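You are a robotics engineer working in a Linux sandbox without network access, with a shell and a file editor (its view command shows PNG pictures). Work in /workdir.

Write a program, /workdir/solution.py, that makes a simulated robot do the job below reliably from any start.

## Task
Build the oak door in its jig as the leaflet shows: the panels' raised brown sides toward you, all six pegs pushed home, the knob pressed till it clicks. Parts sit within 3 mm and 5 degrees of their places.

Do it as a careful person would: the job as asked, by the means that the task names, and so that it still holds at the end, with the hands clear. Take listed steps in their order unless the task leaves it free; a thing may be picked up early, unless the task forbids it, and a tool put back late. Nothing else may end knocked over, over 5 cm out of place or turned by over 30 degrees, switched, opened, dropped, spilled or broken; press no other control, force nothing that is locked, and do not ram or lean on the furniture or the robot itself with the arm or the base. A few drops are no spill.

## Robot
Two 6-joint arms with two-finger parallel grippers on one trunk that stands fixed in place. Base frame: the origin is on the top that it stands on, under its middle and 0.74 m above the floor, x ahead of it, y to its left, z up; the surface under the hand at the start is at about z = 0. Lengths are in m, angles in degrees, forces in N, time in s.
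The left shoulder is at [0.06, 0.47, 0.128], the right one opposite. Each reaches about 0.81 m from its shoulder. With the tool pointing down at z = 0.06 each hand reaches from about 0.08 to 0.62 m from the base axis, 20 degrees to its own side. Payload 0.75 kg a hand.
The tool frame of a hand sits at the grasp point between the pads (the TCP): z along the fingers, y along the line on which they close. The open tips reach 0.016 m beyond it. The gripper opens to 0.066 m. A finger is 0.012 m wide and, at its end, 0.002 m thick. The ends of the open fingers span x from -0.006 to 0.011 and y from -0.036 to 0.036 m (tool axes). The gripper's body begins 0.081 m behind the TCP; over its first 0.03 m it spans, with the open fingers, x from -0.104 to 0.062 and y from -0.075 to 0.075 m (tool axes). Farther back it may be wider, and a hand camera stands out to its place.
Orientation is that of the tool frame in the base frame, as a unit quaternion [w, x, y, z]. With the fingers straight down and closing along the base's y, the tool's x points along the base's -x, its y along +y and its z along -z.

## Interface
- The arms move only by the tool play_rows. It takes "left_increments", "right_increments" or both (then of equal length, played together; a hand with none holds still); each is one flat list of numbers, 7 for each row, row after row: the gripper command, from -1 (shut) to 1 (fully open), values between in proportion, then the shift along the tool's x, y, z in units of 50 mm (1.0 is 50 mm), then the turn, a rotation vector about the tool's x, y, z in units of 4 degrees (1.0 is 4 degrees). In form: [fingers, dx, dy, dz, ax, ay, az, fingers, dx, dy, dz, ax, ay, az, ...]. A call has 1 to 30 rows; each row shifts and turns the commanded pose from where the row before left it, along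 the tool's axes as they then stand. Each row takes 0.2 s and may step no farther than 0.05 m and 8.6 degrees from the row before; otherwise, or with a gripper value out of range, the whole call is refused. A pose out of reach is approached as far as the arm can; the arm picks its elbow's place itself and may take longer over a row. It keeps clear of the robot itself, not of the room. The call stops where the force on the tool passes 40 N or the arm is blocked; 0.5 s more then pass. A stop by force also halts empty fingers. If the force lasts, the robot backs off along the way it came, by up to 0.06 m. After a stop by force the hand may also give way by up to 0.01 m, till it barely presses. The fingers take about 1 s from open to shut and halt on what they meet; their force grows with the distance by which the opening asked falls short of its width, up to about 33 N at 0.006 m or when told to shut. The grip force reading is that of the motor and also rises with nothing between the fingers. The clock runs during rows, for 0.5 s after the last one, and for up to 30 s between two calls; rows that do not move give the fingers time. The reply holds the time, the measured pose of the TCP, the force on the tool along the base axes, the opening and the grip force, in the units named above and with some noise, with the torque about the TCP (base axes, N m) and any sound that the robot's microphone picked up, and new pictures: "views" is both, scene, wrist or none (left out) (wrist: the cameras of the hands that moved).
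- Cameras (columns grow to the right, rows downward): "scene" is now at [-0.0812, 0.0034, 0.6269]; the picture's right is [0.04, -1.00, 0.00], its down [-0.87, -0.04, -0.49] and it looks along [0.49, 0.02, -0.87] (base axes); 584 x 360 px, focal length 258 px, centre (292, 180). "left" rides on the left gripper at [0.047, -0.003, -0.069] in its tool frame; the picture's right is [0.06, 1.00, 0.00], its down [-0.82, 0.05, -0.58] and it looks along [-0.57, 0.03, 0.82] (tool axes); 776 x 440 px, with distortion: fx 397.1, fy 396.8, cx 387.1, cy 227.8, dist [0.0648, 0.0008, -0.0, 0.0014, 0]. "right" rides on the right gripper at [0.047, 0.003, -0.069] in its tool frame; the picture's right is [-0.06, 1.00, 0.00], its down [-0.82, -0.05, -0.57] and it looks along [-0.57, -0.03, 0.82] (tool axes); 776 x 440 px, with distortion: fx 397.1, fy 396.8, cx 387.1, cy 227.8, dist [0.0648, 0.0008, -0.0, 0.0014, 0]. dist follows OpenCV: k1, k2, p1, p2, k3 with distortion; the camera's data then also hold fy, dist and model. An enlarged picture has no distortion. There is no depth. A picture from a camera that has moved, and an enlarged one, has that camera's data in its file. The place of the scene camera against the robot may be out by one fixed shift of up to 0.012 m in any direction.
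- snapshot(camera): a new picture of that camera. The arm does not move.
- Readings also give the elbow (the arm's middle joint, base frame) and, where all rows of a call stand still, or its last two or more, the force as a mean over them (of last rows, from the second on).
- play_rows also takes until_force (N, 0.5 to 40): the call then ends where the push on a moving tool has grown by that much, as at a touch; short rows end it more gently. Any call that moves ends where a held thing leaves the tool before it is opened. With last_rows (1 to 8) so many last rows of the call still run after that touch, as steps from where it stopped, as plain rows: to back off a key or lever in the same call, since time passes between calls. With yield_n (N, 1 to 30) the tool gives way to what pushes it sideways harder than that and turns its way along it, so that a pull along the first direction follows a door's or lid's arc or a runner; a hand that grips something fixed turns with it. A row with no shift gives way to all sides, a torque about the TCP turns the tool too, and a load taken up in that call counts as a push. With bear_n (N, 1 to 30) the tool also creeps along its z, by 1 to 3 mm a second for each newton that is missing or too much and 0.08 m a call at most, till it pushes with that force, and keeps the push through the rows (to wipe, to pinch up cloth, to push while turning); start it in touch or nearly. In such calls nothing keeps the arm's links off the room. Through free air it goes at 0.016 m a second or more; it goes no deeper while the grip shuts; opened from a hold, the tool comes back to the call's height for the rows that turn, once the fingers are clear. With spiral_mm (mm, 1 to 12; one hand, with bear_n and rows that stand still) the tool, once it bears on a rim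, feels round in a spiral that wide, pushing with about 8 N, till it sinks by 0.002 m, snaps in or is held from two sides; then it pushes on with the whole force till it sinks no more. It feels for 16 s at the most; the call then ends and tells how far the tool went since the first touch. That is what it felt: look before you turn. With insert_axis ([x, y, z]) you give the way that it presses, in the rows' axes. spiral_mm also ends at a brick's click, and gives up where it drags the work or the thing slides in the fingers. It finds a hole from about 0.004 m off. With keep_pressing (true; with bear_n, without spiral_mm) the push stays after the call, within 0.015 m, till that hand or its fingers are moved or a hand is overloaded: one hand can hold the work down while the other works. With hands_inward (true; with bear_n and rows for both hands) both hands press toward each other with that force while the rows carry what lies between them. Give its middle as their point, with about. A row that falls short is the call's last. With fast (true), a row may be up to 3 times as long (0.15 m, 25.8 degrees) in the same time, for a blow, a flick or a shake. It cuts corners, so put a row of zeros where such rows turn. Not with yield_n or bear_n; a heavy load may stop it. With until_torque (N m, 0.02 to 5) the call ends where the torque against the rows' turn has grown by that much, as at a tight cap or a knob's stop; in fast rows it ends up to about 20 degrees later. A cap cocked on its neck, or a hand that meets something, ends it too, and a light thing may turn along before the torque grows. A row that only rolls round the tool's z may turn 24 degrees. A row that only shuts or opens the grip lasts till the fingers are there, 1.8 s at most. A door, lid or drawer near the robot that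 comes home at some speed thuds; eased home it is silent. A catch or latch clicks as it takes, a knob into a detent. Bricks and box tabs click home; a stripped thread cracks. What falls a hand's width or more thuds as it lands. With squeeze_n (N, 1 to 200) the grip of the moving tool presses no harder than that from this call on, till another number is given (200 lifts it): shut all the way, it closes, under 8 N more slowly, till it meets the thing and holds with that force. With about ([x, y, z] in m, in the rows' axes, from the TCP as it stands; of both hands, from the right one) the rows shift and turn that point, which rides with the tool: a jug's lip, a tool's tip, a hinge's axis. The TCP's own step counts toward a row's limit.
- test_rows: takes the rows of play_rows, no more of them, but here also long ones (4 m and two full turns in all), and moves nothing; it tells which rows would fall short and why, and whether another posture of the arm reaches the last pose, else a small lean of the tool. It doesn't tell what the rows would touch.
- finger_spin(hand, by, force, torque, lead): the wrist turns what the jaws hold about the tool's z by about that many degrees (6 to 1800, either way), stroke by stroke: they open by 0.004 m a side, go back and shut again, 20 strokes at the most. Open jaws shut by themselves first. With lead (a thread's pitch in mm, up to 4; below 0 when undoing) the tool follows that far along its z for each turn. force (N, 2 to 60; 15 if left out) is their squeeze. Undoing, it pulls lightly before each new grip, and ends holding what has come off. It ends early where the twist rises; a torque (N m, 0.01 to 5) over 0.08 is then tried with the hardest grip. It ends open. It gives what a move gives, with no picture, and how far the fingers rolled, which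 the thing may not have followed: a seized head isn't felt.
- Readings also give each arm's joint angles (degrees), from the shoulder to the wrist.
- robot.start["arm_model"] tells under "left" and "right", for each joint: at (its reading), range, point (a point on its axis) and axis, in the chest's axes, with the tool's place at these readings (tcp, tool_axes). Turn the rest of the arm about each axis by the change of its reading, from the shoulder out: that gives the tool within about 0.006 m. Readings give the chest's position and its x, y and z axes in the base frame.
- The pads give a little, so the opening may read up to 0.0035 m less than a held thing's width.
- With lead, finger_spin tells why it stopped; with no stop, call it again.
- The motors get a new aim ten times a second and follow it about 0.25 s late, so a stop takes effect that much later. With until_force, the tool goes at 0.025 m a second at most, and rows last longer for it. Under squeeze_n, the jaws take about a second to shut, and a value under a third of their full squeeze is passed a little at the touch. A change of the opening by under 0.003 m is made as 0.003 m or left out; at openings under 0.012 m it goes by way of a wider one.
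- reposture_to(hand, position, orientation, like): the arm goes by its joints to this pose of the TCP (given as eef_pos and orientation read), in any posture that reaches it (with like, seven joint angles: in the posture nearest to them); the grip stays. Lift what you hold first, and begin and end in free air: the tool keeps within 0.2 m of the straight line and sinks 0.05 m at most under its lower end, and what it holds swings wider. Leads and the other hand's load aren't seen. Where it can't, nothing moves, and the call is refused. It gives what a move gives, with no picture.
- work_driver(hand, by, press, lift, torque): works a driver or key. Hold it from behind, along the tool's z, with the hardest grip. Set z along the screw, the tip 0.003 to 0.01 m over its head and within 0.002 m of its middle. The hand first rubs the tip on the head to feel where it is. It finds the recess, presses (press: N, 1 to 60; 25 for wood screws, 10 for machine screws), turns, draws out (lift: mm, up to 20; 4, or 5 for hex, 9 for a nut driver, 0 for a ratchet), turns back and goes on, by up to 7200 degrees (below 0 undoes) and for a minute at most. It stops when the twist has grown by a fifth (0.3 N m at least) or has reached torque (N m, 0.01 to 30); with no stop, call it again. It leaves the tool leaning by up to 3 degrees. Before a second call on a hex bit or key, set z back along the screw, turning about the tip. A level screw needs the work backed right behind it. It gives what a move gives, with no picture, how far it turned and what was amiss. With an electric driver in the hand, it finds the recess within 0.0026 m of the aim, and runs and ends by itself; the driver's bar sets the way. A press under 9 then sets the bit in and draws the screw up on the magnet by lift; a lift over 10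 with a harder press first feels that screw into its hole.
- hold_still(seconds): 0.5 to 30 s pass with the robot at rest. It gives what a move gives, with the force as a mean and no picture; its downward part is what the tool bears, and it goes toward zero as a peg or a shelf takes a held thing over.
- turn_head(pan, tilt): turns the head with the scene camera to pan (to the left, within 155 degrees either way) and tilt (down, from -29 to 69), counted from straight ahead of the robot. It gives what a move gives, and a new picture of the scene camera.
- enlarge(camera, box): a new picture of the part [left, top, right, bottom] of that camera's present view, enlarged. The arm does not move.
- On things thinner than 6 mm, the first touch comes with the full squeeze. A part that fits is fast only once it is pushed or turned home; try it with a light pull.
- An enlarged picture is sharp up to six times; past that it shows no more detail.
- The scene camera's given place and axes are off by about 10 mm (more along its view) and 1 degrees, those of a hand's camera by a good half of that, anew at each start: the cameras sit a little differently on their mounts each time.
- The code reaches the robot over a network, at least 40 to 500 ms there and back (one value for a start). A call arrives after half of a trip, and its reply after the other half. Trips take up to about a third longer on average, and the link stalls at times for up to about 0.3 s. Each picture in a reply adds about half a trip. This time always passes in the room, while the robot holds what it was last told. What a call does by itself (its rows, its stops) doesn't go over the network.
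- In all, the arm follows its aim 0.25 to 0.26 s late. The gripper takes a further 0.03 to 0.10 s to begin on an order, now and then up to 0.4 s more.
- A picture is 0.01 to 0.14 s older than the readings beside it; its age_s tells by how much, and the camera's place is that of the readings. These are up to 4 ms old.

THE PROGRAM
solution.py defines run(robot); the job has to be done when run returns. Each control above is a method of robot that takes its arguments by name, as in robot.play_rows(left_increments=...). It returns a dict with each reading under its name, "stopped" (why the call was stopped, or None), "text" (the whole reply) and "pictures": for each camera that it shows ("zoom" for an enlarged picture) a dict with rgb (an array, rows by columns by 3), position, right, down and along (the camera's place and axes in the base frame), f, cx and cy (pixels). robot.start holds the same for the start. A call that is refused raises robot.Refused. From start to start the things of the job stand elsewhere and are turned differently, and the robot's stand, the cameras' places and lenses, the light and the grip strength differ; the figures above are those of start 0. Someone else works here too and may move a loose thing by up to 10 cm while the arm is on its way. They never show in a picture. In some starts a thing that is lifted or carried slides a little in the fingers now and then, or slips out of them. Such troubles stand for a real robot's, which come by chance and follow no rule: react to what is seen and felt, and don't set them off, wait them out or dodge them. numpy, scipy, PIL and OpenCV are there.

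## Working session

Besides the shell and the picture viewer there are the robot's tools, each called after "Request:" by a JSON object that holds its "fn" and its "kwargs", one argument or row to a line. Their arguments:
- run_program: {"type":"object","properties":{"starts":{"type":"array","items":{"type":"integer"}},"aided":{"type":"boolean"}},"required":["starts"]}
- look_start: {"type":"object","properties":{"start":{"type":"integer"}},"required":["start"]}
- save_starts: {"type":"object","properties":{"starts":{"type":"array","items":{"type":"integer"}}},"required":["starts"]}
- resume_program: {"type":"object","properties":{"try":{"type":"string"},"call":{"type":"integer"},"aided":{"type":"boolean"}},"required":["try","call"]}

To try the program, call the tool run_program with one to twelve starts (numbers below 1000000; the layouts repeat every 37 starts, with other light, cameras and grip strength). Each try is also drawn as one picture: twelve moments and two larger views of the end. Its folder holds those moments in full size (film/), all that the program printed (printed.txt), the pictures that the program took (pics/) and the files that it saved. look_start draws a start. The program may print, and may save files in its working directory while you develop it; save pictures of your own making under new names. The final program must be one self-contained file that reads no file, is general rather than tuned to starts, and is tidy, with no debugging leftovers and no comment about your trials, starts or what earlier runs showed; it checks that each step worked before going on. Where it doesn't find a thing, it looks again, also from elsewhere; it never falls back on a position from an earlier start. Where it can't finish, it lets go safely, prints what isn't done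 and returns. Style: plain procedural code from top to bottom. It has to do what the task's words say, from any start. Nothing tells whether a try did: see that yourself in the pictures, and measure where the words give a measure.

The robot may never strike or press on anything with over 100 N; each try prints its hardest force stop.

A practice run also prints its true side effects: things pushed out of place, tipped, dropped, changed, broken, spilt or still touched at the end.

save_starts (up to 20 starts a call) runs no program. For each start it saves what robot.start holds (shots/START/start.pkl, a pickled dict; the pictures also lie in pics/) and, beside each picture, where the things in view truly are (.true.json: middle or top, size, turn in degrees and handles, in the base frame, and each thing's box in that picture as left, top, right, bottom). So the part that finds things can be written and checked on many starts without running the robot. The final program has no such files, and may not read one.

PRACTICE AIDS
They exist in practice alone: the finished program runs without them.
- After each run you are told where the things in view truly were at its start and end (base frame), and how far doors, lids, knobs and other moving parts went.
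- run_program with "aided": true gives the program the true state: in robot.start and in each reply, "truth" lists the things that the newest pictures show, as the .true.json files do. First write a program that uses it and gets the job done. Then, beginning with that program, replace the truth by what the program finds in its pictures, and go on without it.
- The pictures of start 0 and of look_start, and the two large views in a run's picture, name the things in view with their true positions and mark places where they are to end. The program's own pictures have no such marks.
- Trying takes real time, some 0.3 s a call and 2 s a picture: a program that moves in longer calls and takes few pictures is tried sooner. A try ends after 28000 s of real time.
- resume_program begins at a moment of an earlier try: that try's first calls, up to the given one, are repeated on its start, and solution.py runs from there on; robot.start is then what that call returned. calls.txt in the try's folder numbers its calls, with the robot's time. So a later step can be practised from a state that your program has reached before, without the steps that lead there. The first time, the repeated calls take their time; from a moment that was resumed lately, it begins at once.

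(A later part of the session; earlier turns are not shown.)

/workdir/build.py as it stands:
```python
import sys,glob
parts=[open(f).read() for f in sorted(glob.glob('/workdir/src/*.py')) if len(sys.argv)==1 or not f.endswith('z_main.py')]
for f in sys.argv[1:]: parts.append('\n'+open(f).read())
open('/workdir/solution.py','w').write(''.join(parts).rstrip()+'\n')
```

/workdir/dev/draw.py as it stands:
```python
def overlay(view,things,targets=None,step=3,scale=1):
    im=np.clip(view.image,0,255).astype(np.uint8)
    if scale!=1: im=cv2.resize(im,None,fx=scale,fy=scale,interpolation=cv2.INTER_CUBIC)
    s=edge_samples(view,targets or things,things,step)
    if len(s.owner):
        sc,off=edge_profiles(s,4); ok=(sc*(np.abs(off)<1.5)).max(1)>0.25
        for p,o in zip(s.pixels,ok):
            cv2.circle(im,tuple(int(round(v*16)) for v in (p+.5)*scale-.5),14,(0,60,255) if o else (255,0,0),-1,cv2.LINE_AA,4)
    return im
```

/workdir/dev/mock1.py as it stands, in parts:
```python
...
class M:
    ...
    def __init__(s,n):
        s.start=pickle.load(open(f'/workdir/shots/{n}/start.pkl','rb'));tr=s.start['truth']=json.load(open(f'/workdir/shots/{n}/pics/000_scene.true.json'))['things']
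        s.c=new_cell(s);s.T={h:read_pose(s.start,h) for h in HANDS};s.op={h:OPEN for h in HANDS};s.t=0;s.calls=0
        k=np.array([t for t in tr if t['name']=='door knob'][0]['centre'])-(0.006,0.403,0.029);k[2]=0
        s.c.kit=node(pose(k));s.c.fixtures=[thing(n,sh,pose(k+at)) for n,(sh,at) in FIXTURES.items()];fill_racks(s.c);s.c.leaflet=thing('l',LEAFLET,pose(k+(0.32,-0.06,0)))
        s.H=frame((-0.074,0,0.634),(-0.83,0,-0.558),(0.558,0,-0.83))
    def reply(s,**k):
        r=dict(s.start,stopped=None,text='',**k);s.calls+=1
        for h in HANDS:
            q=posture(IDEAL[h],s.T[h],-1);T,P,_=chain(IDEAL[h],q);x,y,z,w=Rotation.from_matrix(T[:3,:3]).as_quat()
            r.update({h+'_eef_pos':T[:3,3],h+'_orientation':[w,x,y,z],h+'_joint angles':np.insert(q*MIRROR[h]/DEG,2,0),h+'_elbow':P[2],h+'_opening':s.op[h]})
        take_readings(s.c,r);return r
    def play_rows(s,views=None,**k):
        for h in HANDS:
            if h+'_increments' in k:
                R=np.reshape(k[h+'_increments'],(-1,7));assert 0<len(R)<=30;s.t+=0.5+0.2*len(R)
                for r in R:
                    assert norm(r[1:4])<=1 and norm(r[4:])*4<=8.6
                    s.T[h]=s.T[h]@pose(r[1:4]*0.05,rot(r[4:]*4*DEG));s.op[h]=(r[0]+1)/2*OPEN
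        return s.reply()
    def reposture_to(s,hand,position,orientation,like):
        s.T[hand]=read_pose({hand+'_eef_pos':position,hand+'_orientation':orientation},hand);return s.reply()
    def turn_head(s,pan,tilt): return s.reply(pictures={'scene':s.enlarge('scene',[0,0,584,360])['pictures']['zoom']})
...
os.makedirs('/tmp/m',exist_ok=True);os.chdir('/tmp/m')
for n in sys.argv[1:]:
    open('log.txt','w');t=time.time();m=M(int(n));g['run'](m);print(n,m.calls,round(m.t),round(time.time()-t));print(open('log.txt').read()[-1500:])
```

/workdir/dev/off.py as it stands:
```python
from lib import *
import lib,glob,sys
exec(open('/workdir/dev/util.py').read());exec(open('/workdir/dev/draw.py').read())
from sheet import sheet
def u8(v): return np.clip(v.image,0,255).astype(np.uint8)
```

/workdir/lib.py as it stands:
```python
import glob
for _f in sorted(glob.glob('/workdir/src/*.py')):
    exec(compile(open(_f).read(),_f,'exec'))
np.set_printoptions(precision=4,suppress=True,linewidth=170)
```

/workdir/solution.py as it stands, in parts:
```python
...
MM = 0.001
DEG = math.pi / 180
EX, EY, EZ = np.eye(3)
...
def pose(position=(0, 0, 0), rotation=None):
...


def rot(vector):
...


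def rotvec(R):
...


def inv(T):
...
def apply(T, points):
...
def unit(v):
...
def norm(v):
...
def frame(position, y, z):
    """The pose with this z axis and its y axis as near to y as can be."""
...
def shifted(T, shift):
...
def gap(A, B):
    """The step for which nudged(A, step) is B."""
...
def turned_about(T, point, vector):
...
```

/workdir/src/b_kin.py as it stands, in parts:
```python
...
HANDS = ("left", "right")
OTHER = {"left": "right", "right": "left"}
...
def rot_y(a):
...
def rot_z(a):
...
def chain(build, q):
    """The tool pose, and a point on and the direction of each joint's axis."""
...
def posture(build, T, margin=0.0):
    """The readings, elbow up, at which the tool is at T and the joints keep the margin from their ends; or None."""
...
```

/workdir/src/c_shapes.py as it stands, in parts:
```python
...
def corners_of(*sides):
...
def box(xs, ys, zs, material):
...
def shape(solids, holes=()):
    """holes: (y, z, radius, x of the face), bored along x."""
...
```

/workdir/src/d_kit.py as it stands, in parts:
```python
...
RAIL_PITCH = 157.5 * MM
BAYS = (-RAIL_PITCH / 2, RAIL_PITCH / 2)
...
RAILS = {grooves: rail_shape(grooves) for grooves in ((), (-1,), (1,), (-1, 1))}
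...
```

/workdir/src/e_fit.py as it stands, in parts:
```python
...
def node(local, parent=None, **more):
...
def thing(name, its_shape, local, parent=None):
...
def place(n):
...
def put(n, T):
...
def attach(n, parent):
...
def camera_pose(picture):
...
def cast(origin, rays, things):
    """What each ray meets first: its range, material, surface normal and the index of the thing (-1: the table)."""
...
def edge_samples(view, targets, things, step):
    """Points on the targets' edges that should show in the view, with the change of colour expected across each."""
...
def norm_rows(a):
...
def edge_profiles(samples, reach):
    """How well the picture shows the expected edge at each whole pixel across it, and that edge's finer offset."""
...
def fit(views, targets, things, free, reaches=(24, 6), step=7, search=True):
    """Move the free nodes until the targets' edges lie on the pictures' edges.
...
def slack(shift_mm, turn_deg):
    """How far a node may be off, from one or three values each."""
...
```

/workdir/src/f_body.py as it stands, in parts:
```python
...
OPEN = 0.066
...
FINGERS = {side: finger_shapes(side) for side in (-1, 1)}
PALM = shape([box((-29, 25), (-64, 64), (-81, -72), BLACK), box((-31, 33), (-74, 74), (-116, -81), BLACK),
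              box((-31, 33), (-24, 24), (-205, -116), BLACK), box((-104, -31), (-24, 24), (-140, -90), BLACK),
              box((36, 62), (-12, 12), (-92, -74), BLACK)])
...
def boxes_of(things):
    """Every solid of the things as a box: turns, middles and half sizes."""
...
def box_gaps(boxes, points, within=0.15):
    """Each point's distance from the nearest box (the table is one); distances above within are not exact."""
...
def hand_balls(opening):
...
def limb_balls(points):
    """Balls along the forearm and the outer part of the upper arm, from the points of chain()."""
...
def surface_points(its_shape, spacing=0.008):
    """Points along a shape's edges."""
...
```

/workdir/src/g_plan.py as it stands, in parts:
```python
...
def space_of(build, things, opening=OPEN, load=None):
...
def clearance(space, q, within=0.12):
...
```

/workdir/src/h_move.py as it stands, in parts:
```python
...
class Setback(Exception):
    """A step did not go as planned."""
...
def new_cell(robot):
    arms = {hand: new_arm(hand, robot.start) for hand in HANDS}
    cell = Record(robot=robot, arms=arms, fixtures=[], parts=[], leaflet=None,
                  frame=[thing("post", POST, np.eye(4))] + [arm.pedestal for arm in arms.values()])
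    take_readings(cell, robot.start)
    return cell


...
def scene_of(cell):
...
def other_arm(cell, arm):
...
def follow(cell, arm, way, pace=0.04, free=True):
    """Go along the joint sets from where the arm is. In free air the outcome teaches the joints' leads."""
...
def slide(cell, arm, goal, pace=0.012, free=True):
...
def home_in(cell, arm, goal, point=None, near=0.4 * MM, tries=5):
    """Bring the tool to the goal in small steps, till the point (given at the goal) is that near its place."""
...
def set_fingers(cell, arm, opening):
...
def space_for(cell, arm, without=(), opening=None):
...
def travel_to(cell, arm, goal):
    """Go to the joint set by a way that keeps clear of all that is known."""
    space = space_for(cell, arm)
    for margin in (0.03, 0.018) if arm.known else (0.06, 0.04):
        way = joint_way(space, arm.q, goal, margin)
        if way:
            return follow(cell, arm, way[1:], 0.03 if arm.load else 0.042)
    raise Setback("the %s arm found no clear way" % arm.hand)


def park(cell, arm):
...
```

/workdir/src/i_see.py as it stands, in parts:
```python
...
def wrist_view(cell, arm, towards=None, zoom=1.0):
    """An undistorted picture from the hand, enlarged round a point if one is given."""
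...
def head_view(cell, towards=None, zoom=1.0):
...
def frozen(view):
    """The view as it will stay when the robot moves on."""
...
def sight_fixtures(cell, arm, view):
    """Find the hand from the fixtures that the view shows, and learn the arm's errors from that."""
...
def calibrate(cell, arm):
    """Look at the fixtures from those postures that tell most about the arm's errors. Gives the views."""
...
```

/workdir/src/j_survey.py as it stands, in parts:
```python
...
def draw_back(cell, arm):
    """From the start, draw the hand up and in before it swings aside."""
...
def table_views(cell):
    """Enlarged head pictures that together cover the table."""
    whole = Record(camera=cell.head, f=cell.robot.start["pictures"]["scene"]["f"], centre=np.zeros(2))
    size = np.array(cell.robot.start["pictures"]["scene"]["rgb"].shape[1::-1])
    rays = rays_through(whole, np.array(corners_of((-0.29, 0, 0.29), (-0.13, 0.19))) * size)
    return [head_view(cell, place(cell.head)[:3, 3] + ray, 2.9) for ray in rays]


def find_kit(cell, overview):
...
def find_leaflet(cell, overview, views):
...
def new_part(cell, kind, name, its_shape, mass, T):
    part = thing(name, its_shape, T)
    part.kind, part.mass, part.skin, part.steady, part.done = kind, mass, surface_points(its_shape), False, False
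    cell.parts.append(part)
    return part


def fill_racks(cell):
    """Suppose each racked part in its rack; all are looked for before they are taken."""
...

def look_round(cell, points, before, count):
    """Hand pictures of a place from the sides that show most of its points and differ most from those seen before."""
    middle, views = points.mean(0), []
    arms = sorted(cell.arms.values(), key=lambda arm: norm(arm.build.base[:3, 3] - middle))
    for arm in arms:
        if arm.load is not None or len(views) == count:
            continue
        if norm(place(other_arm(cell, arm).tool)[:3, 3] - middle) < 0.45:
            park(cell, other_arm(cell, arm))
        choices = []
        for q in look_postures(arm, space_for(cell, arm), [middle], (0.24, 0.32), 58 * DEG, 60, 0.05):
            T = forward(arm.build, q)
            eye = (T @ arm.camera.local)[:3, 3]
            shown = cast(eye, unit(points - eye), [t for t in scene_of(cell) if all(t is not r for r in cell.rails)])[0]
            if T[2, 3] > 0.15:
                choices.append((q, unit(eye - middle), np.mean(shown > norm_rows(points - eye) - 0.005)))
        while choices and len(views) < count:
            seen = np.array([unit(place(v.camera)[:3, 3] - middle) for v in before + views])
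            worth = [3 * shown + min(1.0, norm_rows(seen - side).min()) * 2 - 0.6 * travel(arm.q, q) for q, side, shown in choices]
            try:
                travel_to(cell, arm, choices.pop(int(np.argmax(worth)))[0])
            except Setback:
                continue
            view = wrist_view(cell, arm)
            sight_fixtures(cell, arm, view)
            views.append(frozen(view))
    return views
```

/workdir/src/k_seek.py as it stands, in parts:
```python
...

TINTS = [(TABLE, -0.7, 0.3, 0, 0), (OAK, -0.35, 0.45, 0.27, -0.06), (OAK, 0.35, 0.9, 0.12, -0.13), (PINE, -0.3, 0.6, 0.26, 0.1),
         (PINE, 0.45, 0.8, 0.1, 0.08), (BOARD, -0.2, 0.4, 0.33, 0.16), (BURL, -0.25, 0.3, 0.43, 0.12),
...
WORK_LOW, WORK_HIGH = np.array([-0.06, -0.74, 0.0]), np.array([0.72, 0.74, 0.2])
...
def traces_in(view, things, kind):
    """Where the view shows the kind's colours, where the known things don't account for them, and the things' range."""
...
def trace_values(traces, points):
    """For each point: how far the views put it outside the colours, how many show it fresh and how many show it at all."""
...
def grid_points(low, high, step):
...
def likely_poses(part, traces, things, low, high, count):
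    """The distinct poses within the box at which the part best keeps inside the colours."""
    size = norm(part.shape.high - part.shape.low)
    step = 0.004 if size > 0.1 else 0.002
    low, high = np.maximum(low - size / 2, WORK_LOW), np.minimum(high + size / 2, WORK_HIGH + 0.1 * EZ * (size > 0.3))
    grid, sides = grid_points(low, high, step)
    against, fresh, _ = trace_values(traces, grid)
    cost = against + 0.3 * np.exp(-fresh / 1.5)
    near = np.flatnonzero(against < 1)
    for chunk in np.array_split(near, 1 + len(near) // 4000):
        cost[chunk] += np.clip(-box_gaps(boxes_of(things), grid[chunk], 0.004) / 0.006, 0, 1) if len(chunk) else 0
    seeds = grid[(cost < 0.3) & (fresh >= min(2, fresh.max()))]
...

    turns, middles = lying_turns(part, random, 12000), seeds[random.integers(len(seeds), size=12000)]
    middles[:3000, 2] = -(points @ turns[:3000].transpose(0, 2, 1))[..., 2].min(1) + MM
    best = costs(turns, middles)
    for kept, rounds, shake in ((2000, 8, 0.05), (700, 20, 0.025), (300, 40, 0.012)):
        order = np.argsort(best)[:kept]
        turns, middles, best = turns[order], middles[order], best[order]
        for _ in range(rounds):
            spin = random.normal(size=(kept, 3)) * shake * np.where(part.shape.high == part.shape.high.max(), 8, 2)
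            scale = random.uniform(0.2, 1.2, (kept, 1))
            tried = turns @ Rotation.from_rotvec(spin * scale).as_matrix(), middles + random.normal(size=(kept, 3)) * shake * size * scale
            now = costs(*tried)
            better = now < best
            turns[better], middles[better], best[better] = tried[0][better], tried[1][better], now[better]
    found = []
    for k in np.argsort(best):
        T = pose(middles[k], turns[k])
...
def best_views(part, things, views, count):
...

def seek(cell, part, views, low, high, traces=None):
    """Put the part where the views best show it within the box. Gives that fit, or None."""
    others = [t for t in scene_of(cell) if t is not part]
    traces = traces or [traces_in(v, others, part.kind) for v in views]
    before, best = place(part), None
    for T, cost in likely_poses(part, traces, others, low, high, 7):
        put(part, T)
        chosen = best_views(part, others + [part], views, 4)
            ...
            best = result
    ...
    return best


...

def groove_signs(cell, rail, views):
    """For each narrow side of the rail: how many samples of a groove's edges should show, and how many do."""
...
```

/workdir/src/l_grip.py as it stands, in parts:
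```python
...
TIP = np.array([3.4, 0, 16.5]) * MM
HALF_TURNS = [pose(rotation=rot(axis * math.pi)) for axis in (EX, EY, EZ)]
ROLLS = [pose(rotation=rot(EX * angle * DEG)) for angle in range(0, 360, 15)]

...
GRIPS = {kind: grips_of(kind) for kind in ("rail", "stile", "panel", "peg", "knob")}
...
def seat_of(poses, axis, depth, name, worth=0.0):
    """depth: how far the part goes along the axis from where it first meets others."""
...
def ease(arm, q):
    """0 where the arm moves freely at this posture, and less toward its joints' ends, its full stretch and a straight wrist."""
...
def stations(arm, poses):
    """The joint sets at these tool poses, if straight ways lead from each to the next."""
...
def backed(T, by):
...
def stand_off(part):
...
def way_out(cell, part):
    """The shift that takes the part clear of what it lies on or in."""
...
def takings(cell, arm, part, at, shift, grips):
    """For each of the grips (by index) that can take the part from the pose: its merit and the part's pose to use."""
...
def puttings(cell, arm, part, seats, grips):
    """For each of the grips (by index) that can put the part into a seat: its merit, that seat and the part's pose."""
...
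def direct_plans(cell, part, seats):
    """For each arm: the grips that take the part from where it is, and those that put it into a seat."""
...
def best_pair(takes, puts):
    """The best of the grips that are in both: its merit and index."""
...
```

```bash
cd /workdir && python3 - <<'E'
s=open('src/k_seek.py').read()
a=s.index('def seek(');b=s.index('def groove_signs')
s=s[:a]+'''def seek(cell, part, views, traces, low, high):
    """Put the part where the views best show it within the box. Gives that fit, or None."""
    others = [t for t in scene_of(cell) if t is not part]
    spread = np.where(part.shape.high - part.shape.low == (part.shape.high - part.shape.low).max(), 10, 3)
    if part.kind in ("peg", "knob"):
        spread = np.array([0, 8, 8])

    def tried_at(T):
        put(part, T)
        chosen = best_views(part, others + [part], views, 4)
        fit(chosen, [part], others + [part], [(part, slack(3, spread))], (14, 8), 9 if part.mass > 0.03 else 4)
        result = fit(chosen, [part], others + [part], [(part, slack(2, spread / 2))], (4,), 6 if part.mass > 0.03 else 3)
        against, fresh, _ = trace_values(traces, apply(place(part), part.skin * 0.9))
        result.pose, result.views = place(part), len(chosen)
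        result.merit = (result.overall * min(1, result.total / (150 if part.mass > 0.03 else 50)) - against.mean()
                        - max(0, 0.6 - (fresh > 0).mean()))
        return result

    before = place(part)
    results = [tried_at(T) for T, _ in likely_poses(part, traces, others, low, high, 7)]
    best = max(results, key=lambda r: r.merit, default=None)
    if best and part.kind in ("stile", "panel"):
        best = max([best] + [tried_at(best.pose @ S) for S in HALF_TURNS], key=lambda r: r.merit)
    put(part, best.pose if best else before)
    return best


def peaks(heap, least, count):
    """The places of the highest heaps in a map of the table, as indices."""
    found = []
    for _ in range(count):
        soft = cv2.GaussianBlur(heap, (0, 0), 2.5)
        i, j = np.unravel_index(soft.argmax(), soft.shape)
        if soft[i, j] > least:
            found.append((i, j))
        heap[max(0, i - 9):i + 10, max(0, j - 9):j + 10] = 0
    return found


def trace_spots(cell, part, traces):
    """Places near the table where fresh colour gathers, and places that no view shows; the largest first."""
    step = 0.008 if part.mass > 0.03 else 0.005
    grid, sides = grid_points(WORK_LOW, WORK_HIGH * (1, 1, 0.3), step)
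    against, fresh, shown = (a.reshape(sides) for a in trace_values(traces, grid))
    floor = grid.reshape(*sides, 3)[:, :, 1]
    boxes = boxes_of([t for t in scene_of(cell) if t is not part])
    vacant = np.array([box_gaps(boxes, row, 0.01) > 0.004 for row in floor])
    within = np.min([norm_rows(floor - arm.build.base[:3, 3]) for arm in cell.arms.values()], 0) < 0.62
    heap = ((against < 0.15) * np.minimum(fresh, 3)).max(2) * within
    hidden = (shown[:, :, 1] == 0) & vacant & within
    return ([floor[at] for at in peaks(heap.astype(np.float32), 0.12 if part.mass > 0.03 else 0.05, 6)],
            [floor[at] for at in peaks(hidden.astype(np.float32), 0.1, 30)])


def find_loose(cell, part, views, near=None):
    """Find the part anywhere, in these views and as many more as it takes; near is where it was last."""
    looked = []
    for _ in range(14):
        traces = [traces_in(v, [t for t in scene_of(cell) if t is not part], part.kind) for v in views]
        spots, hidden = trace_spots(cell, part, traces)
        if near is not None:
            spots.sort(key=lambda spot: norm((spot - near)[:2]) > 0.2)
            hidden.sort(key=lambda spot: norm((spot - near)[:2]))
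        doubtful = []
        for spot in spots:
            result = seek(cell, part, views, traces, spot - 0.04, spot + (0.04, 0.04, 0.1))
            log("seek", part.name, spot / MM, result and (result.pose[:3, 3] / MM).round(), result and (round(result.merit, 2), result.total, result.views))
            if result and result.merit > 0.62 and result.views >= 2:
                return True
            doubtful.append((result.merit if result else -1, len(doubtful), spot))
        put(part, pose((0, 0, -1)))
        doubtful = [d for d in sorted(doubtful, reverse=True) if sum(norm(d[2] - p) < 0.05 for p in looked) < 1 + (d[0] > 0.3)]
        hidden = [spot for spot in hidden if all(norm(spot - p) > 0.05 for p in looked)]
        places = [d[2] for d in doubtful if d[0] > 0.1] + hidden[:1] + [d[2] for d in doubtful]
        if not places:
            break
        looked.append(places[0])
        views += look_round(cell, places[0] + np.array(corners_of((-0.04, 0, 0.04), (-0.04, 0, 0.04), [0.002])), views, 2)
    return False


'''+s[b:]+'''

def read_grooves(cell, rails, views):
    """Give each rail its grooves, looking at the narrow sides that the views leave in doubt."""
    for _ in range(8):
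        odds = []
        for rail in rails:
            count, shown = groove_signs(cell, rail, views).T
            odds.append(np.minimum(count, 60) / 60 * np.clip((shown / np.maximum(count, 1) - 0.55) / 0.25, -1, 1))
        doubles = 1 - sum(len(rail.grooves) == 2 for rail in cell.rails if all(rail is not r for r in rails))
        cases = sorted(((sum(o[i] * (1 if side in grooves else -1) for o, grooves in zip(odds, case) for i, side in enumerate((-1, 1))), case)
                        for case in itertools.product(((-1,), (1,), (-1, 1)), repeat=len(rails))
                        if sum(len(grooves) == 2 for grooves in case) == doubles), reverse=True)
        for rail, grooves in zip(rails, cases[0][1]):
            rail.grooves, rail.shape = grooves, RAILS[grooves]
        log("grooves", np.array(odds).ravel(), cases[0])
        if len(cases) == 1 or cases[0][0] - cases[1][0] > 1.2:
            return
        doubts = [(abs(o[i]), k, side) for k, o in enumerate(odds) for i, side in enumerate((-1, 1))
                  if (side in cases[0][1][k]) != (side in cases[1][1][k]) and place(rails[k])[2, 1] * side > -0.5]
        if not doubts:
            return
        _, k, side = min(doubts)
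        T = place(rails[k])
        views += look_round(cell, apply(T, corners_of((-0.004, 0.004), [0.024 * side], np.linspace(-0.05, 0.05, 5))), views, 1, T[:3, 1] * side)
'''
s=s.replace("spin = random.normal(size=(kept, 3)) * shake * np.where(part.shape.high == part.shape.high.max(), 8, 2)","spin = random.normal(size=(kept, 3)) * shake * np.where(extent == extent.max(), 8, 2)")
s=s.replace("    size = norm(part.shape.high - part.shape.low)\n","    extent = part.shape.high - part.shape.low\n    size = norm(extent)\n")
s=s.replace("TINTS = [","HALF_TURNS = [pose(rotation=rot(axis * math.pi)) for axis in (EX, EY, EZ)]\nTINTS = [")
open('src/k_seek.py','w').write(s)
s=open('src/l_grip.py').read()
s=s.replace("HALF_TURNS = [pose(rotation=rot(axis * math.pi)) for axis in (EX, EY, EZ)]\n","")
open('src/l_grip.py','w').write(s)
s=open('src/j_survey.py').read()
s=s.replace("def look_round(cell, points, before, count):","def look_round(cell, points, before, count, facing=None):")
s=s.replace("""            shown = cast(eye, unit(points - eye), [t for t in scene_of(cell) if all(t is not r for r in cell.rails)])[0]
            if T[2, 3] > 0.15:
                choices.append((q, unit(eye - middle), np.mean(shown > norm_rows(points - eye) - 0.005)))""",
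"""            shown = np.mean(cast(eye, unit(points - eye), scene_of(cell))[0] > norm_rows(points - eye) - 0.005)
            square_on = 1 if facing is None else 1.5 * unit(eye - middle) @ facing
            if T[2, 3] > 0.15 and shown * square_on > (0.1 if facing is None else 0.35):
                choices.append((q, unit(eye - middle), shown * square_on))""")
s=s.replace("""        if norm(place(other_arm(cell, arm).tool)[:3, 3] - middle) < 0.45:
            park(cell, other_arm(cell, arm))
""","""        if other_arm(cell, arm).load is None:
            park(cell, other_arm(cell, arm))
        arm.grip = 1.0
""").replace("space_for(cell, arm), [middle], (0.24","space_for(cell, arm, opening=OPEN), [middle], (0.24")
s=s.replace("part.steady, part.done = kind, mass, surface_points(its_shape), False, False","part.steady, part.done = kind, mass, surface_points(its_shape), False, False\n    part.grooves = ()")
open('src/j_survey.py','w').write(s)
E
cat > src/m_take.py <<'E'


# ---------------------------------------------------------------- taking a part, and putting it into its seat

def look(cell, arm):
    view = wrist_view(cell, arm)
    sight_fixtures(cell, arm, view)
    return view


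def part_slack(part, shift, turn):
    """How far a resting part may be off: least in height, and not at all in the roll of a round one."""
    upright = np.abs(place(part)[2, :3]) > 0.9
    return slack(np.where(upright, shift / 3, shift), np.multiply(turn, (0, 1, 1) if part.kind in ("peg", "knob") else 1))


def refit(cell, part, views, shift=2.5, turn=2.5):
    """Fit the part near where it is thought to be; it stays there if the views don't show it."""
    before, small = part.local, part.mass < 0.03
    reach = int(np.clip(max(2.5 * shift * MM * v.f / norm(place(v.camera)[:3, 3] - place(part)[:3, 3]) for v in views), 8, 40))
    result = fit(views, [part], scene_of(cell), [(part, part_slack(part, shift, turn))], (reach, 8, 4), 3 if small else 6)
    log("  refit", part.name, round(result.overall, 2), result.total, mm(gap(before, part.local)))
    if result.overall > 0.5 and result.total >= 20:
        return True
    part.local = before
    return False


def hold_slack(arm, shift, turn):
    """How far the load may have moved in the fingers: hardly along their line, and mostly round it."""
    along = np.arange(3) == arm.hold.closing
    turns = np.where(along, turn, turn / 2.5) * ((0, 1, 1) if arm.load.kind in ("peg", "knob") else 1)
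    return slack(np.where(along, shift / 2.5, shift), turns)


def check_hold(cell, arm):
    if abs(arm.opening - arm.hold.width + 1.5 * MM) > 4.5 * MM:
        part, arm.load = arm.load, None
        attach(part, None)
        part.lost = True
        raise Setback("the %s is not between the fingers" % part.name)


def sight_load(cell, arm, mates=(), shift=2.0, turn=4.0):
    """Find the load, as it lies against its mates and the fixtures round them."""
    check_hold(cell, arm)
    part, view = arm.load, look(cell, arm)
    before, W, step = part.local, arm.wrist.local, 4 if part.mass < 0.03 else 6
    result = fit([view], [part], scene_of(cell), [(part, hold_slack(arm, shift, turn))], (int(12 + 10 * shift), 10, 4), step)
    log("  load", part.name, round(result.overall, 2), result.total, mm(gap(before, part.local)), "sd", mm(np.sqrt(np.diag(result.covariance))))
    if result.overall < 0.45 or result.total < 15:
        part.local = before
        return False
    if mates:
        fit([view], list(mates) + cell.fixtures, scene_of(cell), [(arm.wrist, slack(0.6, 0.15))], (6, 4), 5)
        T = place(part)
        log("  wrist", mm(gap(W, arm.wrist.local)))
        arm.wrist.local = W
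        put(part, T)
    snap(view, cell)
    return True


def shut_on(cell, arm, part, g):
    set_fingers(cell, arm, 0)
    log("  shut", arm.opening / MM)
    T = inv(place(arm.tool)) @ place(part)
    line = T[:3, g.closing] * np.sign(T[1, g.closing])
    middle = apply(T, g.middle)
    T = shifted(turned_about(T, middle, np.cross(line, EY)), -middle[1] * EY)
    arm.load, arm.hold, part.parent, part.local, part.steady = part, g, arm.tool, T, False
    check_hold(cell, arm)


def reach_in(cell, arm, part, g, likeness):
    """Bring the open fingers round the part, looking at it on the way."""
    arm.grip = 2 * g.opening / OPEN - 1
    goal = posture(arm.build, backed(place(part) @ likeness @ g.pose, stand_off(part)))
    if goal is None:
        raise Setback("the %s is out of reach" % part.name)
    travel_to(cell, arm, goal)
    for back in (stand_off(part), 0.02, 0):
        if back < stand_off(part):
            T = backed(place(part) @ likeness @ g.pose, back)
            slide(cell, arm, T, free=back > 0)
            home_in(cell, arm, T, near=1.0 * MM, tries=2)
        view = look(cell, arm)
        if not refit(cell, part, [view], *((2.5, 2.5) if back == stand_off(part) else (1.2, 1.2))):
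            snap(view, cell)
            part.lost = True
            raise Setback("the %s is not where it was" % part.name)
    snap(view, cell)
    log("  at grip", mm(gap(place(arm.tool), place(part) @ likeness @ g.pose)))


def take(cell, arm, part, g, likeness):
    reach_in(cell, arm, part, g, likeness)
    put(part, place(part) @ likeness)
    shift = way_out(cell, part)
    shut_on(cell, arm, part, g)
    slide(cell, arm, shifted(place(arm.tool), shift), 0.008, free=False)
    sight_load(cell, arm)


def tool_for(arm, P):
    """The tool's pose at which its load is at P."""
    return P @ inv(arm.load.local)


def nose_of(part, P, axis):
    """The middle of the part's leading end."""
    return P[:3, 3] + axis * (part.skin @ P[:3, :3].T @ axis).max()


def bring_over(cell, arm, seat, P, mates):
    goal = posture(arm.build, tool_for(arm, shifted(P, -seat.axis * (seat.depth + 0.012))))
    if goal is None:
        raise Setback("the %s can't be brought to its place with this hold" % arm.load.name)
    travel_to(cell, arm, goal)
    sight_load(cell, arm, mates)


def enter(cell, arm, seat, P, mates, near):
    """Start the load into its seat, trying afresh a little to the side each time that it lands on the rim."""
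    part, axis = arm.load, seat.axis
    across = P[:3, 0] if abs(axis[2]) > 0.5 else EZ
    for attempt, aside in enumerate((0, 0, 1, -1, 0, 2, -2, 1, -1, 3, -3)):
        start = shifted(P, -axis * (seat.depth + 2.5 * MM) + across * aside * near)
        slide(cell, arm, tool_for(arm, start), 0.008)
        sight_load(cell, arm, mates, 0.8, 1.5)
        home_in(cell, arm, tool_for(arm, start), nose_of(part, start, axis), near, 4)
        miss = nose_of(part, place(part), axis) - nose_of(part, start, axis)
        slide(cell, arm, tool_for(arm, shifted(start, axis * 9 * MM)), 0.003, free=False)
        gone = (place(part)[:3, 3] - start[:3, 3]) @ axis
        log(" enter", attempt, "miss", miss / MM, "gone", gone / MM, "now", mm(gap(start, place(part))), "F", arm.force)
        if gone > 5.5 * MM:
            return
    raise Setback("the %s won't enter its place" % part.name)


def press_home(cell, arm, seat, P, beyond):
    part = arm.load
    for _ in range(int(seat.depth / 0.03) + 1):
        left = (P[:3, 3] - place(part)[:3, 3]) @ seat.axis
        slide(cell, arm, tool_for(arm, shifted(P, seat.axis * min(0.03 - left, 0))), 0.005, free=False)
        log(" press", mm(gap(P, place(part))), "F", arm.force)
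    slide(cell, arm, tool_for(arm, shifted(P, seat.axis * beyond)), 0.003, free=False)
    log(" pressed", mm(gap(P, place(part))), "F", arm.force, cell.heard[cell.heard.find("sound"):][:60] if "sound" in cell.heard else "")
    follow(cell, arm, [arm.q], free=False)


def let_go(cell, arm):
    part, g = arm.load, arm.hold
    set_fingers(cell, arm, min(g.opening, g.width + 0.01))
    arm.load = None
    attach(part, None)
    slide(cell, arm, backed(place(arm.tool), stand_off(part) * 0.7), free=False)


def seat_part(cell, part, seats, mates, near, beyond):
    for arm in cell.arms.values():
        park(cell, arm)
    takes, puts = direct_plans(cell, part, seats)
    (merit, k), hand = max(((best_pair(takes[hand], puts[hand]), hand) for hand in HANDS), key=lambda pair: pair[0][0])
    if k is None:
        raise Setback("no hand can bring the %s to its place" % part.name)
    arm, g, seat, P = cell.arms[hand], GRIPS[part.kind][k], puts[hand][k].seat, puts[hand][k].pose
    log("PLAN", part.name, hand, seat.name, round(merit, 2), "grip", g.closing, g.middle / MM, "tool z", (P @ g.pose)[:3, 2])
    take(cell, arm, part, g, takes[hand][k].likeness)
    bring_over(cell, arm, seat, P, mates)
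    enter(cell, arm, seat, P, mates, near)
    press_home(cell, arm, seat, P, beyond)
    sight_load(cell, arm, mates)
    log(" in", mm(gap(P, place(part))))
    let_go(cell, arm)
    put(part, P)
    view = look(cell, arm)
    refit(cell, part, [view], 1.5, 1)
    snap(view, cell)
    part.done = part.steady = True
    return seat
E
cat > dev/util.py <<'E'
import pickle,traceback,time,zlib,base64
def dump(name,**what):
    robot=what['cell'].robot;what['cell'].robot=None
    vs=[v for k,l in what.items() if k.endswith('views') for v in l];old=[v.image for v in vs]
    for v in vs: v.image=v.image if v.image.dtype==np.uint8 else cv2.imencode('.png',np.rint(v.image).astype(np.uint8))[1]
    pickle.dump(what,open(name+'.pkl','wb'))
    for v,o in zip(vs[::-1],old[::-1]): v.image=o
    what['cell'].robot=robot
def undump(path):
    w=pickle.load(open(path,'rb'))
    for k,l in w.items():
        if k.endswith('views'):
            for v in l:
                if v.image.dtype==np.uint8: v.image=cv2.imdecode(v.image,1).astype(np.float32)
    return w
LOGF=[];DEV=Record(calls=0,t=0,snaps=0,truth={},last=None)
def log(*a):
    if not LOGF: LOGF.append(open('log.txt','a'))
    print('%d/%.0f'%(DEV.calls,DEV.t),*[' '.join('%g'%v for v in np.round(x,2).ravel()).join('[]') if isinstance(x,np.ndarray) else np.round(x,2) if isinstance(x,float) else x for x in a],file=LOGF[0],flush=True)
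def mm(g): return np.round(g/slack(1,1),1)
class Counted:
    def __init__(s,r): s.r=r;s.start=r.start;s.Refused=r.Refused
    def __getattr__(s,n):
        def f(**k):
            DEV.calls+=1;o=getattr(s.r,n)(**k);DEV.t=o.get('time',DEV.t);DEV.last=o
            for l in o.get('text','').splitlines():
                if 'sound' in l.lower() or 'hear' in l.lower(): log('   HEARD',l[:100])
            if o.get('stopped'): log('   STOP',o['stopped'])
            return o
        return f
def snap(view,cell):
    """overlay picture for the developer"""
    DEV.snaps+=1;im=np.clip(view.image,0,255).astype(np.uint8)
    s=edge_samples(view,cell.parts+cell.fixtures,scene_of(cell),5)
    if len(s.owner):
        sc,off=edge_profiles(s,4);ok=(sc*(np.abs(off)<1.5)).max(1)>0.25
        for p,o in zip(s.pixels,ok): cv2.circle(im,tuple(int(round(v*16)) for v in p),14,(0,60,255) if o else (255,0,0),-1,cv2.LINE_AA,4)
    cv2.putText(im,str(DEV.calls),(5,25),0,0.9,(255,255,0),2)
    cv2.imwrite('snap%04d.jpg'%DEV.calls,im[...,::-1],[1,88])
def checkpoint(cell,name):
    r=cell.robot;cell.robot=None;open('cp_%s_%d.bin'%(name,DEV.calls),'wb').write(zlib.compress(pickle.dumps((cell,{k:dict(p,rgb=np.zeros(p['rgb'].shape,np.uint8)) for k,p in r.start['pictures'].items()}))));cell.robot=r
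def restore(robot,blob):
    cell,pics=pickle.loads(zlib.decompress(base64.b64decode(blob)));cell.robot=robot;robot.start=dict(robot.start,pictures=pics);return cell
E
cat > dev/exp1.py <<'E'
def startup(robot):
    cell=new_cell(robot)
    for arm in cell.arms.values(): draw_back(cell,arm)
    r=robot.turn_head(pan=0,tilt=56);cell.head=node(camera_pose(r['pictures']['scene']))
    ov=head_view(cell);ok,views=find_kit(cell,ov);lf=find_leaflet(cell,ov,views);fill_racks(cell)
    log('kit',ok,cell.kit.local[:3,3]/MM,'leaf',cell.leaflet.local[:3,3]/MM,lf.overall)
    views=[frozen(v) for v in views]
    for arm in cell.arms.values(): views+=calibrate(cell,arm);park(cell,arm)
    for p in cell.parts:
        if not refit(cell,p,best_views(p,scene_of(cell),views,5) or views[:1],6 if p.kind=='stile' else 1.5,1) and p.kind=='stile': find_loose(cell,p,views)
    for k in range(3):
        r=new_part(cell,'rail','rail %d'%(k+1),RAILS[()],0.07,pose((0,0,-1)));cell.rails.append(r);log('found',find_loose(cell,r,views))
    read_grooves(cell,cell.rails,views)
    return cell
def rail_seats(cell,rail):
    L=place(cell.lower)@pose((0,0,0.085));out=[]
    for y in (0,) if len(rail.grooves)==2 else (-1,1):
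        P=L@pose((0,y*RAIL_PITCH,0))
        if any(r.done and norm(place(r)[:3,3]-P[:3,3])<0.05 for r in cell.rails): continue
        out.append(seat_of([P@S for S in [np.eye(4)]+HALF_TURNS if y==0 or S[1,1]*rail.grooves[0]==-y],-EZ,0.028,'mortise %d'%y))
    return out
def steps(cell):
    K=cell.kit.local
    if not cell.lower.done:
        seat_part(cell,cell.lower,[seat_of([K@pose((0,0,.0345))],-EZ,.032,'jig')],[],0.7*MM,3*MM)
        put(cell.lower,K@pose(np.clip(apply(inv(K),place(cell.lower)[:3,3])*(1,1,0),-.0005,.0005)+(0,0,.0345)));checkpoint(cell,'stile')
    for r in cell.rails:
        if not r.done: seat_part(cell,r,rail_seats(cell,r),[cell.lower],0.3*MM,3*MM);checkpoint(cell,'rail')
    L=place(cell.lower)
    for p,y in zip(cell.panels,BAYS[::-1]):
        if not p.done: seat_part(cell,p,[seat_of([L@pose((0,y,.085))],-EZ,.133,'bay')],cell.rails,0.4*MM,2*MM);checkpoint(cell,'panel')
    if not cell.upper.done: seat_part(cell,cell.upper,[seat_of([L@pose((0,0,.17))],-EZ,.028,'top')],cell.rails,0.4*MM,4*MM);checkpoint(cell,'top')
    for p,(y,z) in zip(cell.pegs,corners_of((-.1575,0,.1575),(.0055,.1645))):
        if not p.done: seat_part(cell,p,[seat_of([L@pose((-.0095,y,z))],EX,.024,'hole')],[cell.lower,cell.upper],0.5*MM,6*MM);checkpoint(cell,'peg')
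    seat_part(cell,cell.knob,[seat_of([L@pose((-.0095,-.08,.1725))],EX,.010,'hole')],[cell.upper],0.3*MM,8*MM)
def run(robot):
  try:
    robot=Counted(robot)
    if 'STATE' in globals(): cell=restore(robot,STATE)
    else: cell=startup(robot);checkpoint(cell,'start')
    steps(cell)
  except Exception: log(traceback.format_exc()[-900:])
E
python3 - <<'E'
s=open('/workdir/dev/mock1.py').read()
s=s.replace("        s.H=frame(","""        for i,t in enumerate([t for t in tr if 'rail' in t['name'] and 'stand' not in t['name']]):
            new_part(s.c,'rail','r',RAILS[(-1,1) if 'double' in t['name'] else (1,)],.07,pose((*t['centre'][:2],.0095),rot_z(t['yaw']*DEG)@rot_y(90*DEG)))
        s.held={}
        s.H=frame(""")
s=s.replace("s.op[h]=(r[0]+1)/2*OPEN\n","s.fingers(h,(r[0]+1)/2*OPEN)\n")
s=s.replace("    def reposture_to(","""    def fingers(s,h,op):
        if h in s.held and op>s.op[h]:
            s.reply();p=s.held.pop(h)
            if p.parent is s.c.arms[h].tool: attach(p,None)
        if h not in s.held and op<1e-4:
            s.reply();tip=apply(s.T[h],TIP-(0,0,.004))
            for p in s.c.parts:
                o=apply(inv(place(p)),tip)
                if np.all((o>p.shape.low-.001)&(o<p.shape.high+.001)):
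                    s.held[h]=p;attach(p,s.c.arms[h].tool);s.op[h]=np.ptp(apply(p.local,p.skin)[:,1]) if p.kind in('peg','knob') else (p.shape.high-p.shape.low)[np.abs(p.local[1,:3]).argmax()];break
        if h not in s.held: s.op[h]=op
    def reposture_to(""")
s=s.replace("r=dict(s.start,stopped=None,text='',**k)","r=dict(s.start,stopped=None,text='',time=s.t,**k)").replace("[-1500:]","[-700:]")
s=s.replace("for n in sys.argv[1:]:\n","for n in sys.argv[1:]:\n    os.system('rm -f /tmp/m/*');g['LOGF'].clear()\n")
open('/workdir/dev/mock1.py','w').write(s)
s=open('/workdir/lib.py').read()
open('/workdir/lib.py','w').write(s+"def log(*a): pass\ndef snap(*a): pass\ndef mm(g): return np.round(g/slack(1,1),1)\n")
E
python3 build.py dev/util.py dev/exp1.py && ./py 560 dev/mock1.py 24; grep -v "refit\|load\|wrist\|press" /tmp/m/log.txt | cut -c1-150 | head -30
```

```text
24 101 254 40
.1 0 0] sd [0.1 0.1 0.6 0.2 0.3 0.5]
124/227   wrist [0.3 0 0.2 0 0.1 -0]
129/234  enter 0 miss [-0.01 -0.04 1.45] gone 8.07 now [0 -0 -8.1 0.1 -0 0] F [0.7 1.1 0.7]
130/237  press [0 -0.1 1 0.1 -0 -0] F [0.7 1.1 0.7]
131/238  pressed [0 -0.1 -2 0.1 -0 -0] F [0.7 1.1 0.7] 
133/240   load rail 2 0.97 65 [-0.1 -0 -0.1 0 -0 -0] sd [0.1 0.1 2 0.2 0.3 1.6]
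133/240   wrist [0.2 0.1 0.3 0 0.1 -0.1]
133/240  in [0.1 -0.1 -1 0.2 0.1 -0.1]
136/243   refit rail 2 0.93 44 [-0 -0.1 -0 0.2 0 0]
138/254 Traceback (most recent call last):
  File "<string>", line 1992, in run
  File "<string>", line 1979, in steps
  File "<string>", line 1891, in seat_part
Setback: no hand can bring the rail 3 to its place


14/17 kit True [352.5 -20.23 0] leaf [672.26 -80.34 0] 0.89
43/94 seek rail 1 [192 -80 12] [196 -85 10] (np.float32(0.78), 269, 4)
43/94 found True
43/94 seek rail 2 [200 -264 12] [190 -257 9] (np.float32(0.82), 440, 4)
43/94 found True
43/94 seek rail 3 [504 -248 12] [489 -264 10] (np.float32(0.86), 294, 4)
43/94 found True
43/94 grooves [0.6 -1 1 0.27 -0.68 0.17] (np.float64(3.723333333333333), ((-1,), (-1, 1), (1,)))
43/94 PLAN plain stile left jig 1.25 grip 0 [0 0 5] tool z [0 -0.17 -0.98]
53/108   at grip [-0.1 -0.1 -1.1 0.5 0.6 -0.1]
55/110   shut 19.0
66/126  enter 0 miss [0.07 -0.15 1.25] gone 7.85 now [0.1 -0.1 -7.8 -0.1 -0.1 0] F [-0.2 -1 0.8]
71/132  in [0.2 -0.3 -0.6 -0.2 -0.1 0]
76/143 PLAN rail 1 right mortise -1 2.2 grip 1 [0 0 -45] tool z [0.87 0 -0.5]
87/159   at grip [-0.2 -0.2 -1 -0.5 0.2 0.1]
89/161   shut 45.0
99/178  enter 0 miss [-0.21 0.14 -0.32] gone 9.26 now [0 -0 -9.3 -0 0 -0] F [0.7 1.1 0.7]
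103/184  in [-0 -0.3 -3.5 -0.1 0 -0.2]
108/198 PLAN rail 2 right mortise 0 2.06 grip 1 [0 0 -45] tool z [0.87 0 -0.5]
115/209   at grip [-0 0.4 0.2 0.1 -0 0]
117/211   shut 45.0
129/234  enter 0 miss [-0.01 -0.04 1.45] gone 8.07 now [0 -0 -8.1 0.1 -0 0] F [0.7 1.1 0.7]
133/240  in [0.1 -0.1 -1 0.2 0.1 -0.1]
138/254 Traceback (most recent call last):
  File "<string>", line 1992, in run
  File "<string>", line 1979, in steps
  File "<string>", line 1891, in seat_part
Setback: no hand can bring the rail 3 to its place
```

```bash
cd /workdir && python3 - <<'E'
s=open('src/l_grip.py').read()
s+='''

def best_few(found, count):
    """The best half of that many grips, and as many others spread over the rest."""
    order = sorted(found, key=lambda k: -found[k].merit)
    rest = order[count // 2:]
    return order[:count // 2] + rest[::max(1, 2 * len(rest) // count)]


def table_seats(cell, part, count):
    """Random free places on the table where the part can rest."""
    faces = {"rail": [rot_y(90 * DEG), rot_y(-90 * DEG), rot(EX * 90 * DEG), rot(EX * -90 * DEG)],
             "stile": [np.eye(3)]}.get(part.kind, [np.eye(3)])
    boxes = boxes_of([t for t in scene_of(cell) if t is not part])
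    seats = []
    for _ in range(count * 30):
        face = cell.random.integers(len(faces))
        R = rot_z(cell.random.uniform(0, 2 * math.pi)) @ faces[face]
        P = pose((cell.random.uniform(0.1, 0.55), cell.random.normal() * 0.17, -(part.skin @ R[2]).min()), R)
        if box_gaps(boxes, apply(P, part.skin) * (1, 1, 0) + 0.02 * EZ, 0.03).min() > 0.018:
            seats.append(seat_of([P], -EZ, 0.015, "table", -0.5 * (face > 1)))
            if len(seats) == count:
                break
    return seats


def table_plan(cell, part, takes, puts):
    """The best way to lay the part down where a hand can take it on to its seat; failing that, just to lay it down."""
    best = None
    for seat in table_seats(cell, part, 120):
        P = seat.poses[0]
        onward = max(best_pair(takings(cell, arm, part, P, 0.03 * EZ, best_few(puts[hand], 12)), puts[hand])[0]
                     for hand, arm in cell.arms.items())
        onward = max(onward, -9 - 5 * norm(P[:2, 3] - (0.25, 0)))
        for hand, arm in cell.arms.items():
            if best is None or onward + 1.4 > best.merit:
                lays = puttings(cell, arm, part, [seat], best_few(takes[hand], 16))
                merit, k = best_pair(takes[hand], lays)
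                if k is not None and (best is None or merit + onward > best.merit):
                    best = Record(merit=merit + onward, arm=arm, grip=GRIPS[part.kind][k], take=takes[hand][k], put=lays[k])
    return best


def hands_apart(first, second):
    """The least gap between a hand that holds with the first grip and one that comes to the second, as either backs off."""
    parts = [(PALM, 0)] + [(s, side) for side in (-1, 1) for s in FINGERS[side]]
    boxes = boxes_of([thing("", s, pose((0, side * first.opening / 2, 1))) for s, side in parts if s is PALM])
    own, balls = hand_balls(first.width + 0.005), hand_balls(second.opening)
    gaps = []
    for A, B in ((first.pose, second.pose), (backed(first.pose, 0.03), second.pose), (first.pose, backed(second.pose, 0.03))):
        points = apply(inv(A) @ B, balls[:, :3])
        gaps += [(norm_rows(points[:, None] - own[:, :3]) - own[:, 3] - balls[:, 3:]).min(),
                 (box_gaps(boxes, points + EZ, 0.1) - balls[:, 3]).min()]
    return min(gaps)


def passing_plan(cell, part, takes, puts):
    """The best way to pass the part in the air from a hand that can take it to one that can seat it."""
    grips, best = GRIPS[part.kind], None
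    pairs = sorted(((takes[hand][a].merit + puts[OTHER[hand]][b].merit, hand, a, b) for hand in HANDS
                    for a in best_few(takes[hand], 80) for b in best_few(puts[OTHER[hand]], 24)), reverse=True)
    pairs = itertools.islice((p for p in pairs if hands_apart(grips[p[2]], grips[p[3]]) > 0.006), 25)
    things = [t for t in scene_of(cell) if t is not part]
    for merit, hand, a, b in pairs:
        giver, taker = cell.arms[hand], cell.arms[OTHER[hand]]
        for _ in range(60):
            P = pose(cell.random.uniform((0.2, -0.15, 0.25), (0.45, 0.15, 0.38)),
                     rot(cell.random.normal(size=3) * cell.random.choice([0.25, 1.0])))
            sets = [stations(arm, [P @ g.pose, backed(P @ g.pose, stand_off(part))]) for arm, g in ((giver, grips[a]), (taker, grips[b]))]
            if None in sets:
                continue
            total = merit + min(ease(giver, q) for pair in sets for q in pair) - 0.3 * norm(rotvec(P))
            if best is not None and total < best.merit:
                continue
            held = apply(inv(grips[a].pose), part.skin)
            limbs = [limb_balls(chain(arm.build, pair[0])[1]) for arm, pair in zip((giver, taker), sets)]
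            if (all(clearance(space_of(arm.build, things, OPEN, held if arm is giver else None), q) > 0.03
                    for arm, pair in zip((giver, taker), sets) for q in pair)
                    and norm_rows(limbs[0][:, None, :3] - limbs[1][:, :3]).min() > 0.14):
                best = Record(merit=total, arm=giver, grip=grips[a], take=takes[hand][a], meeting=P, second=grips[b],
                              put=puts[taker.hand][b])
    return best
'''
open('src/l_grip.py','w').write(s)
s=open('src/h_move.py').read()
s=s.replace("fixtures=[], parts=[], leaflet=None,","fixtures=[], parts=[], leaflet=None, random=np.random.default_rng(5),")
open('src/h_move.py','w').write(s)
s=open('src/m_take.py').read()
a=s.index("def seat_part(")
s=s[:a]+'''def lay_down(cell, arm, seat, P):
    part = arm.load
    bring_over(cell, arm, seat, P, ())
    slide(cell, arm, tool_for(arm, shifted(P, 0.003 * EZ)), 0.008)
    slide(cell, arm, tool_for(arm, shifted(P, -0.001 * EZ)), 0.003, free=False)
    let_go(cell, arm)
    put(part, P)
    view = look(cell, arm)
    part.lost = not refit(cell, part, [view], 3, 5)
    snap(view, cell)


def pass_on(cell, giver, plan):
    part, taker = giver.load, other_arm(cell, giver)
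    travel_to(cell, giver, posture(giver.build, plan.meeting @ plan.grip.pose))
    sight_load(cell, giver)
    reach_in(cell, taker, part, plan.second, np.eye(4))
    shut_on(cell, taker, part, plan.second)
    set_fingers(cell, giver, giver.hold.opening)
    giver.load = None
    slide(cell, giver, backed(place(giver.tool), stand_off(part)), free=False)
    park(cell, giver)
    sight_load(cell, taker)


def get_hold(cell, part, seats):
    """Get the part into a hand that can seat it, by way of the table or the other hand if need be."""
    for _ in range(4):
        for arm in cell.arms.values():
            park(cell, arm)
        takes, puts = direct_plans(cell, part, seats)
        (merit, k), hand = max(((best_pair(takes[hand], puts[hand]), hand) for hand in HANDS), key=lambda pair: pair[0][0])
        plans = [] if k is None else [Record(merit=merit + 2, arm=cell.arms[hand], grip=GRIPS[part.kind][k], take=takes[hand][k], put=puts[hand][k])]
        if merit < max([p.merit for found in puts.values() for p in found.values()], default=0) - 1.2:
            plans.append(None if part.kind == "panel" else table_plan(cell, part, takes, puts))
            plans.append(passing_plan(cell, part, takes, puts) if part.kind in ("panel", "stile") else None)
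        plan = max((p for p in plans if p), key=lambda p: p.merit, default=None)
        if plan is None:
            break
        log("PLAN", part.name, plan.arm.hand, plan.put.seat.name, hasattr(plan, "meeting"), plan.merit, "grip", plan.grip.closing, plan.grip.middle / MM, "tool z", (plan.put.pose @ plan.grip.pose)[:3, 2])
        take(cell, plan.arm, part, plan.grip, plan.take.likeness)
        if hasattr(plan, "meeting"):
            pass_on(cell, plan.arm, plan)
            return other_arm(cell, plan.arm), plan.put
        if plan.put.seat.name != "table":
            return plan.arm, plan.put
        lay_down(cell, plan.arm, plan.put.seat, plan.put.pose)
    raise Setback("no hand can bring the %s to its place" % part.name)


def seat_part(cell, part, seats, mates, near, beyond):
    arm, putting = get_hold(cell, part, seats)
    seat, P = putting.seat, putting.pose
'''+s[s.index("    bring_over(cell, arm, seat, P, mates)\n    enter("):]
open('src/m_take.py','w').write(s)
E
python3 build.py dev/util.py dev/exp1.py && ./py 560 dev/mock1.py 24 | head -1; grep "PLAN\|Setb\|Error\|line" /tmp/m/log.txt | cut -c1-150 | head -30
```

```text
24 112 274 43
43/94 PLAN plain stile left jig False 3.25 grip 0 [0 0 5] tool z [0 -0.17 -0.98]
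76/143 PLAN rail 1 right mortise -1 False 4.2 grip 1 [0 0 -45] tool z [0.87 0 -0.5]
108/198 PLAN rail 2 right mortise 0 False 4.06 grip 1 [0 0 -45] tool z [0.87 0 -0.5]
138/254 PLAN rail 3 right table False 2.88 grip 1 [0 0 15] tool z [-0 0 -1]
  File "<string>", line 2117, in run
  File "<string>", line 2104, in steps
  File "<string>", line 2018, in seat_part
  File "<string>", line 2013, in get_hold
  File "<string>", line 1969, in lay_down
  File "<string>", line 1926, in bring_over
  File "<string>", line 985, in travel_to
Setback: the right arm found no clear way
```

```bash
cd /workdir && sed -i "s/  except Exception: log(traceback.format_exc()\[-900:\])/  except Exception: log(traceback.format_exc()[-900:]);checkpoint(cell,'fail')/" dev/exp1.py && sed -i 's/    space = space_for(cell, arm)\n    for margin/XX/' src/h_move.py && python3 - <<'E'
s=open('/workdir/src/h_move.py').read()
s=s.replace("""    raise Setback("the %s arm found no clear way" % arm.hand)""","""    log("no way", arm.q / DEG, goal / DEG, clearance(space, arm.q) / MM, clearance(space, goal) / MM)
    raise Setback("the %s arm found no clear way" % arm.hand)""")
open('/workdir/src/h_move.py','w').write(s)
E
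cat >> dev/off.py <<'E'
def load_cp(path): return pickle.loads(zlib.decompress(open(glob.glob(path)[-1],'rb').read()))[0]
E
python3 build.py dev/util.py dev/exp1.py && ./py 560 dev/mock1.py 24 | head -1; grep "no way" /tmp/m/log.txt; tail -32 /tmp/m/log.txt | head -12 | cut -c1-150
```

```text
24 112 274 45
152/274 no way [22.28 27.53 82.35 0.32 69.25 -21.71] [78.96 30.67 80.46 0.54 68.78 -83.56] -2.13 27.0
115/209   at grip [-0 0.4 0.2 0.1 -0 0]
117/211   shut 45.0
119/215   load rail 2 0.77 117 [0 0.4 -0 -0.2 -0 0.1] sd [0.1 0.1 0.7 0.1 0.2 0.5]
122/225   load rail 2 0.61 117 [-0.2 -0 0.1 0.1 0.1 -0.1] sd [0.1 0.1 0.7 0.2 0.3 0.6]
122/225   wrist [0.2 0 0.2 -0 0 -0]
124/227   load rail 2 0.57 117 [0.2 0 -0.2 0.1 0 0] sd [0.1 0.1 0.6 0.2 0.3 0.5]
124/227   wrist [0.3 0 0.2 0 0.1 -0]
129/234  enter 0 miss [-0.01 -0.04 1.45] gone 8.07 now [0 -0 -8.1 0.1 -0 0] F [0.7 1.1 0.7]
130/237  press [0 -0.1 1 0.1 -0 -0] F [0.7 1.1 0.7]
131/238  pressed [0 -0.1 -2 0.1 -0 -0] F [0.7 1.1 0.7] 
133/240   load rail 2 0.97 65 [-0.1 -0 -0.1 0 -0 -0] sd [0.1 0.1 2 0.2 0.3 1.6]
133/240   wrist [0.2 0.1 0.3 0 0.1 -0.1]
```

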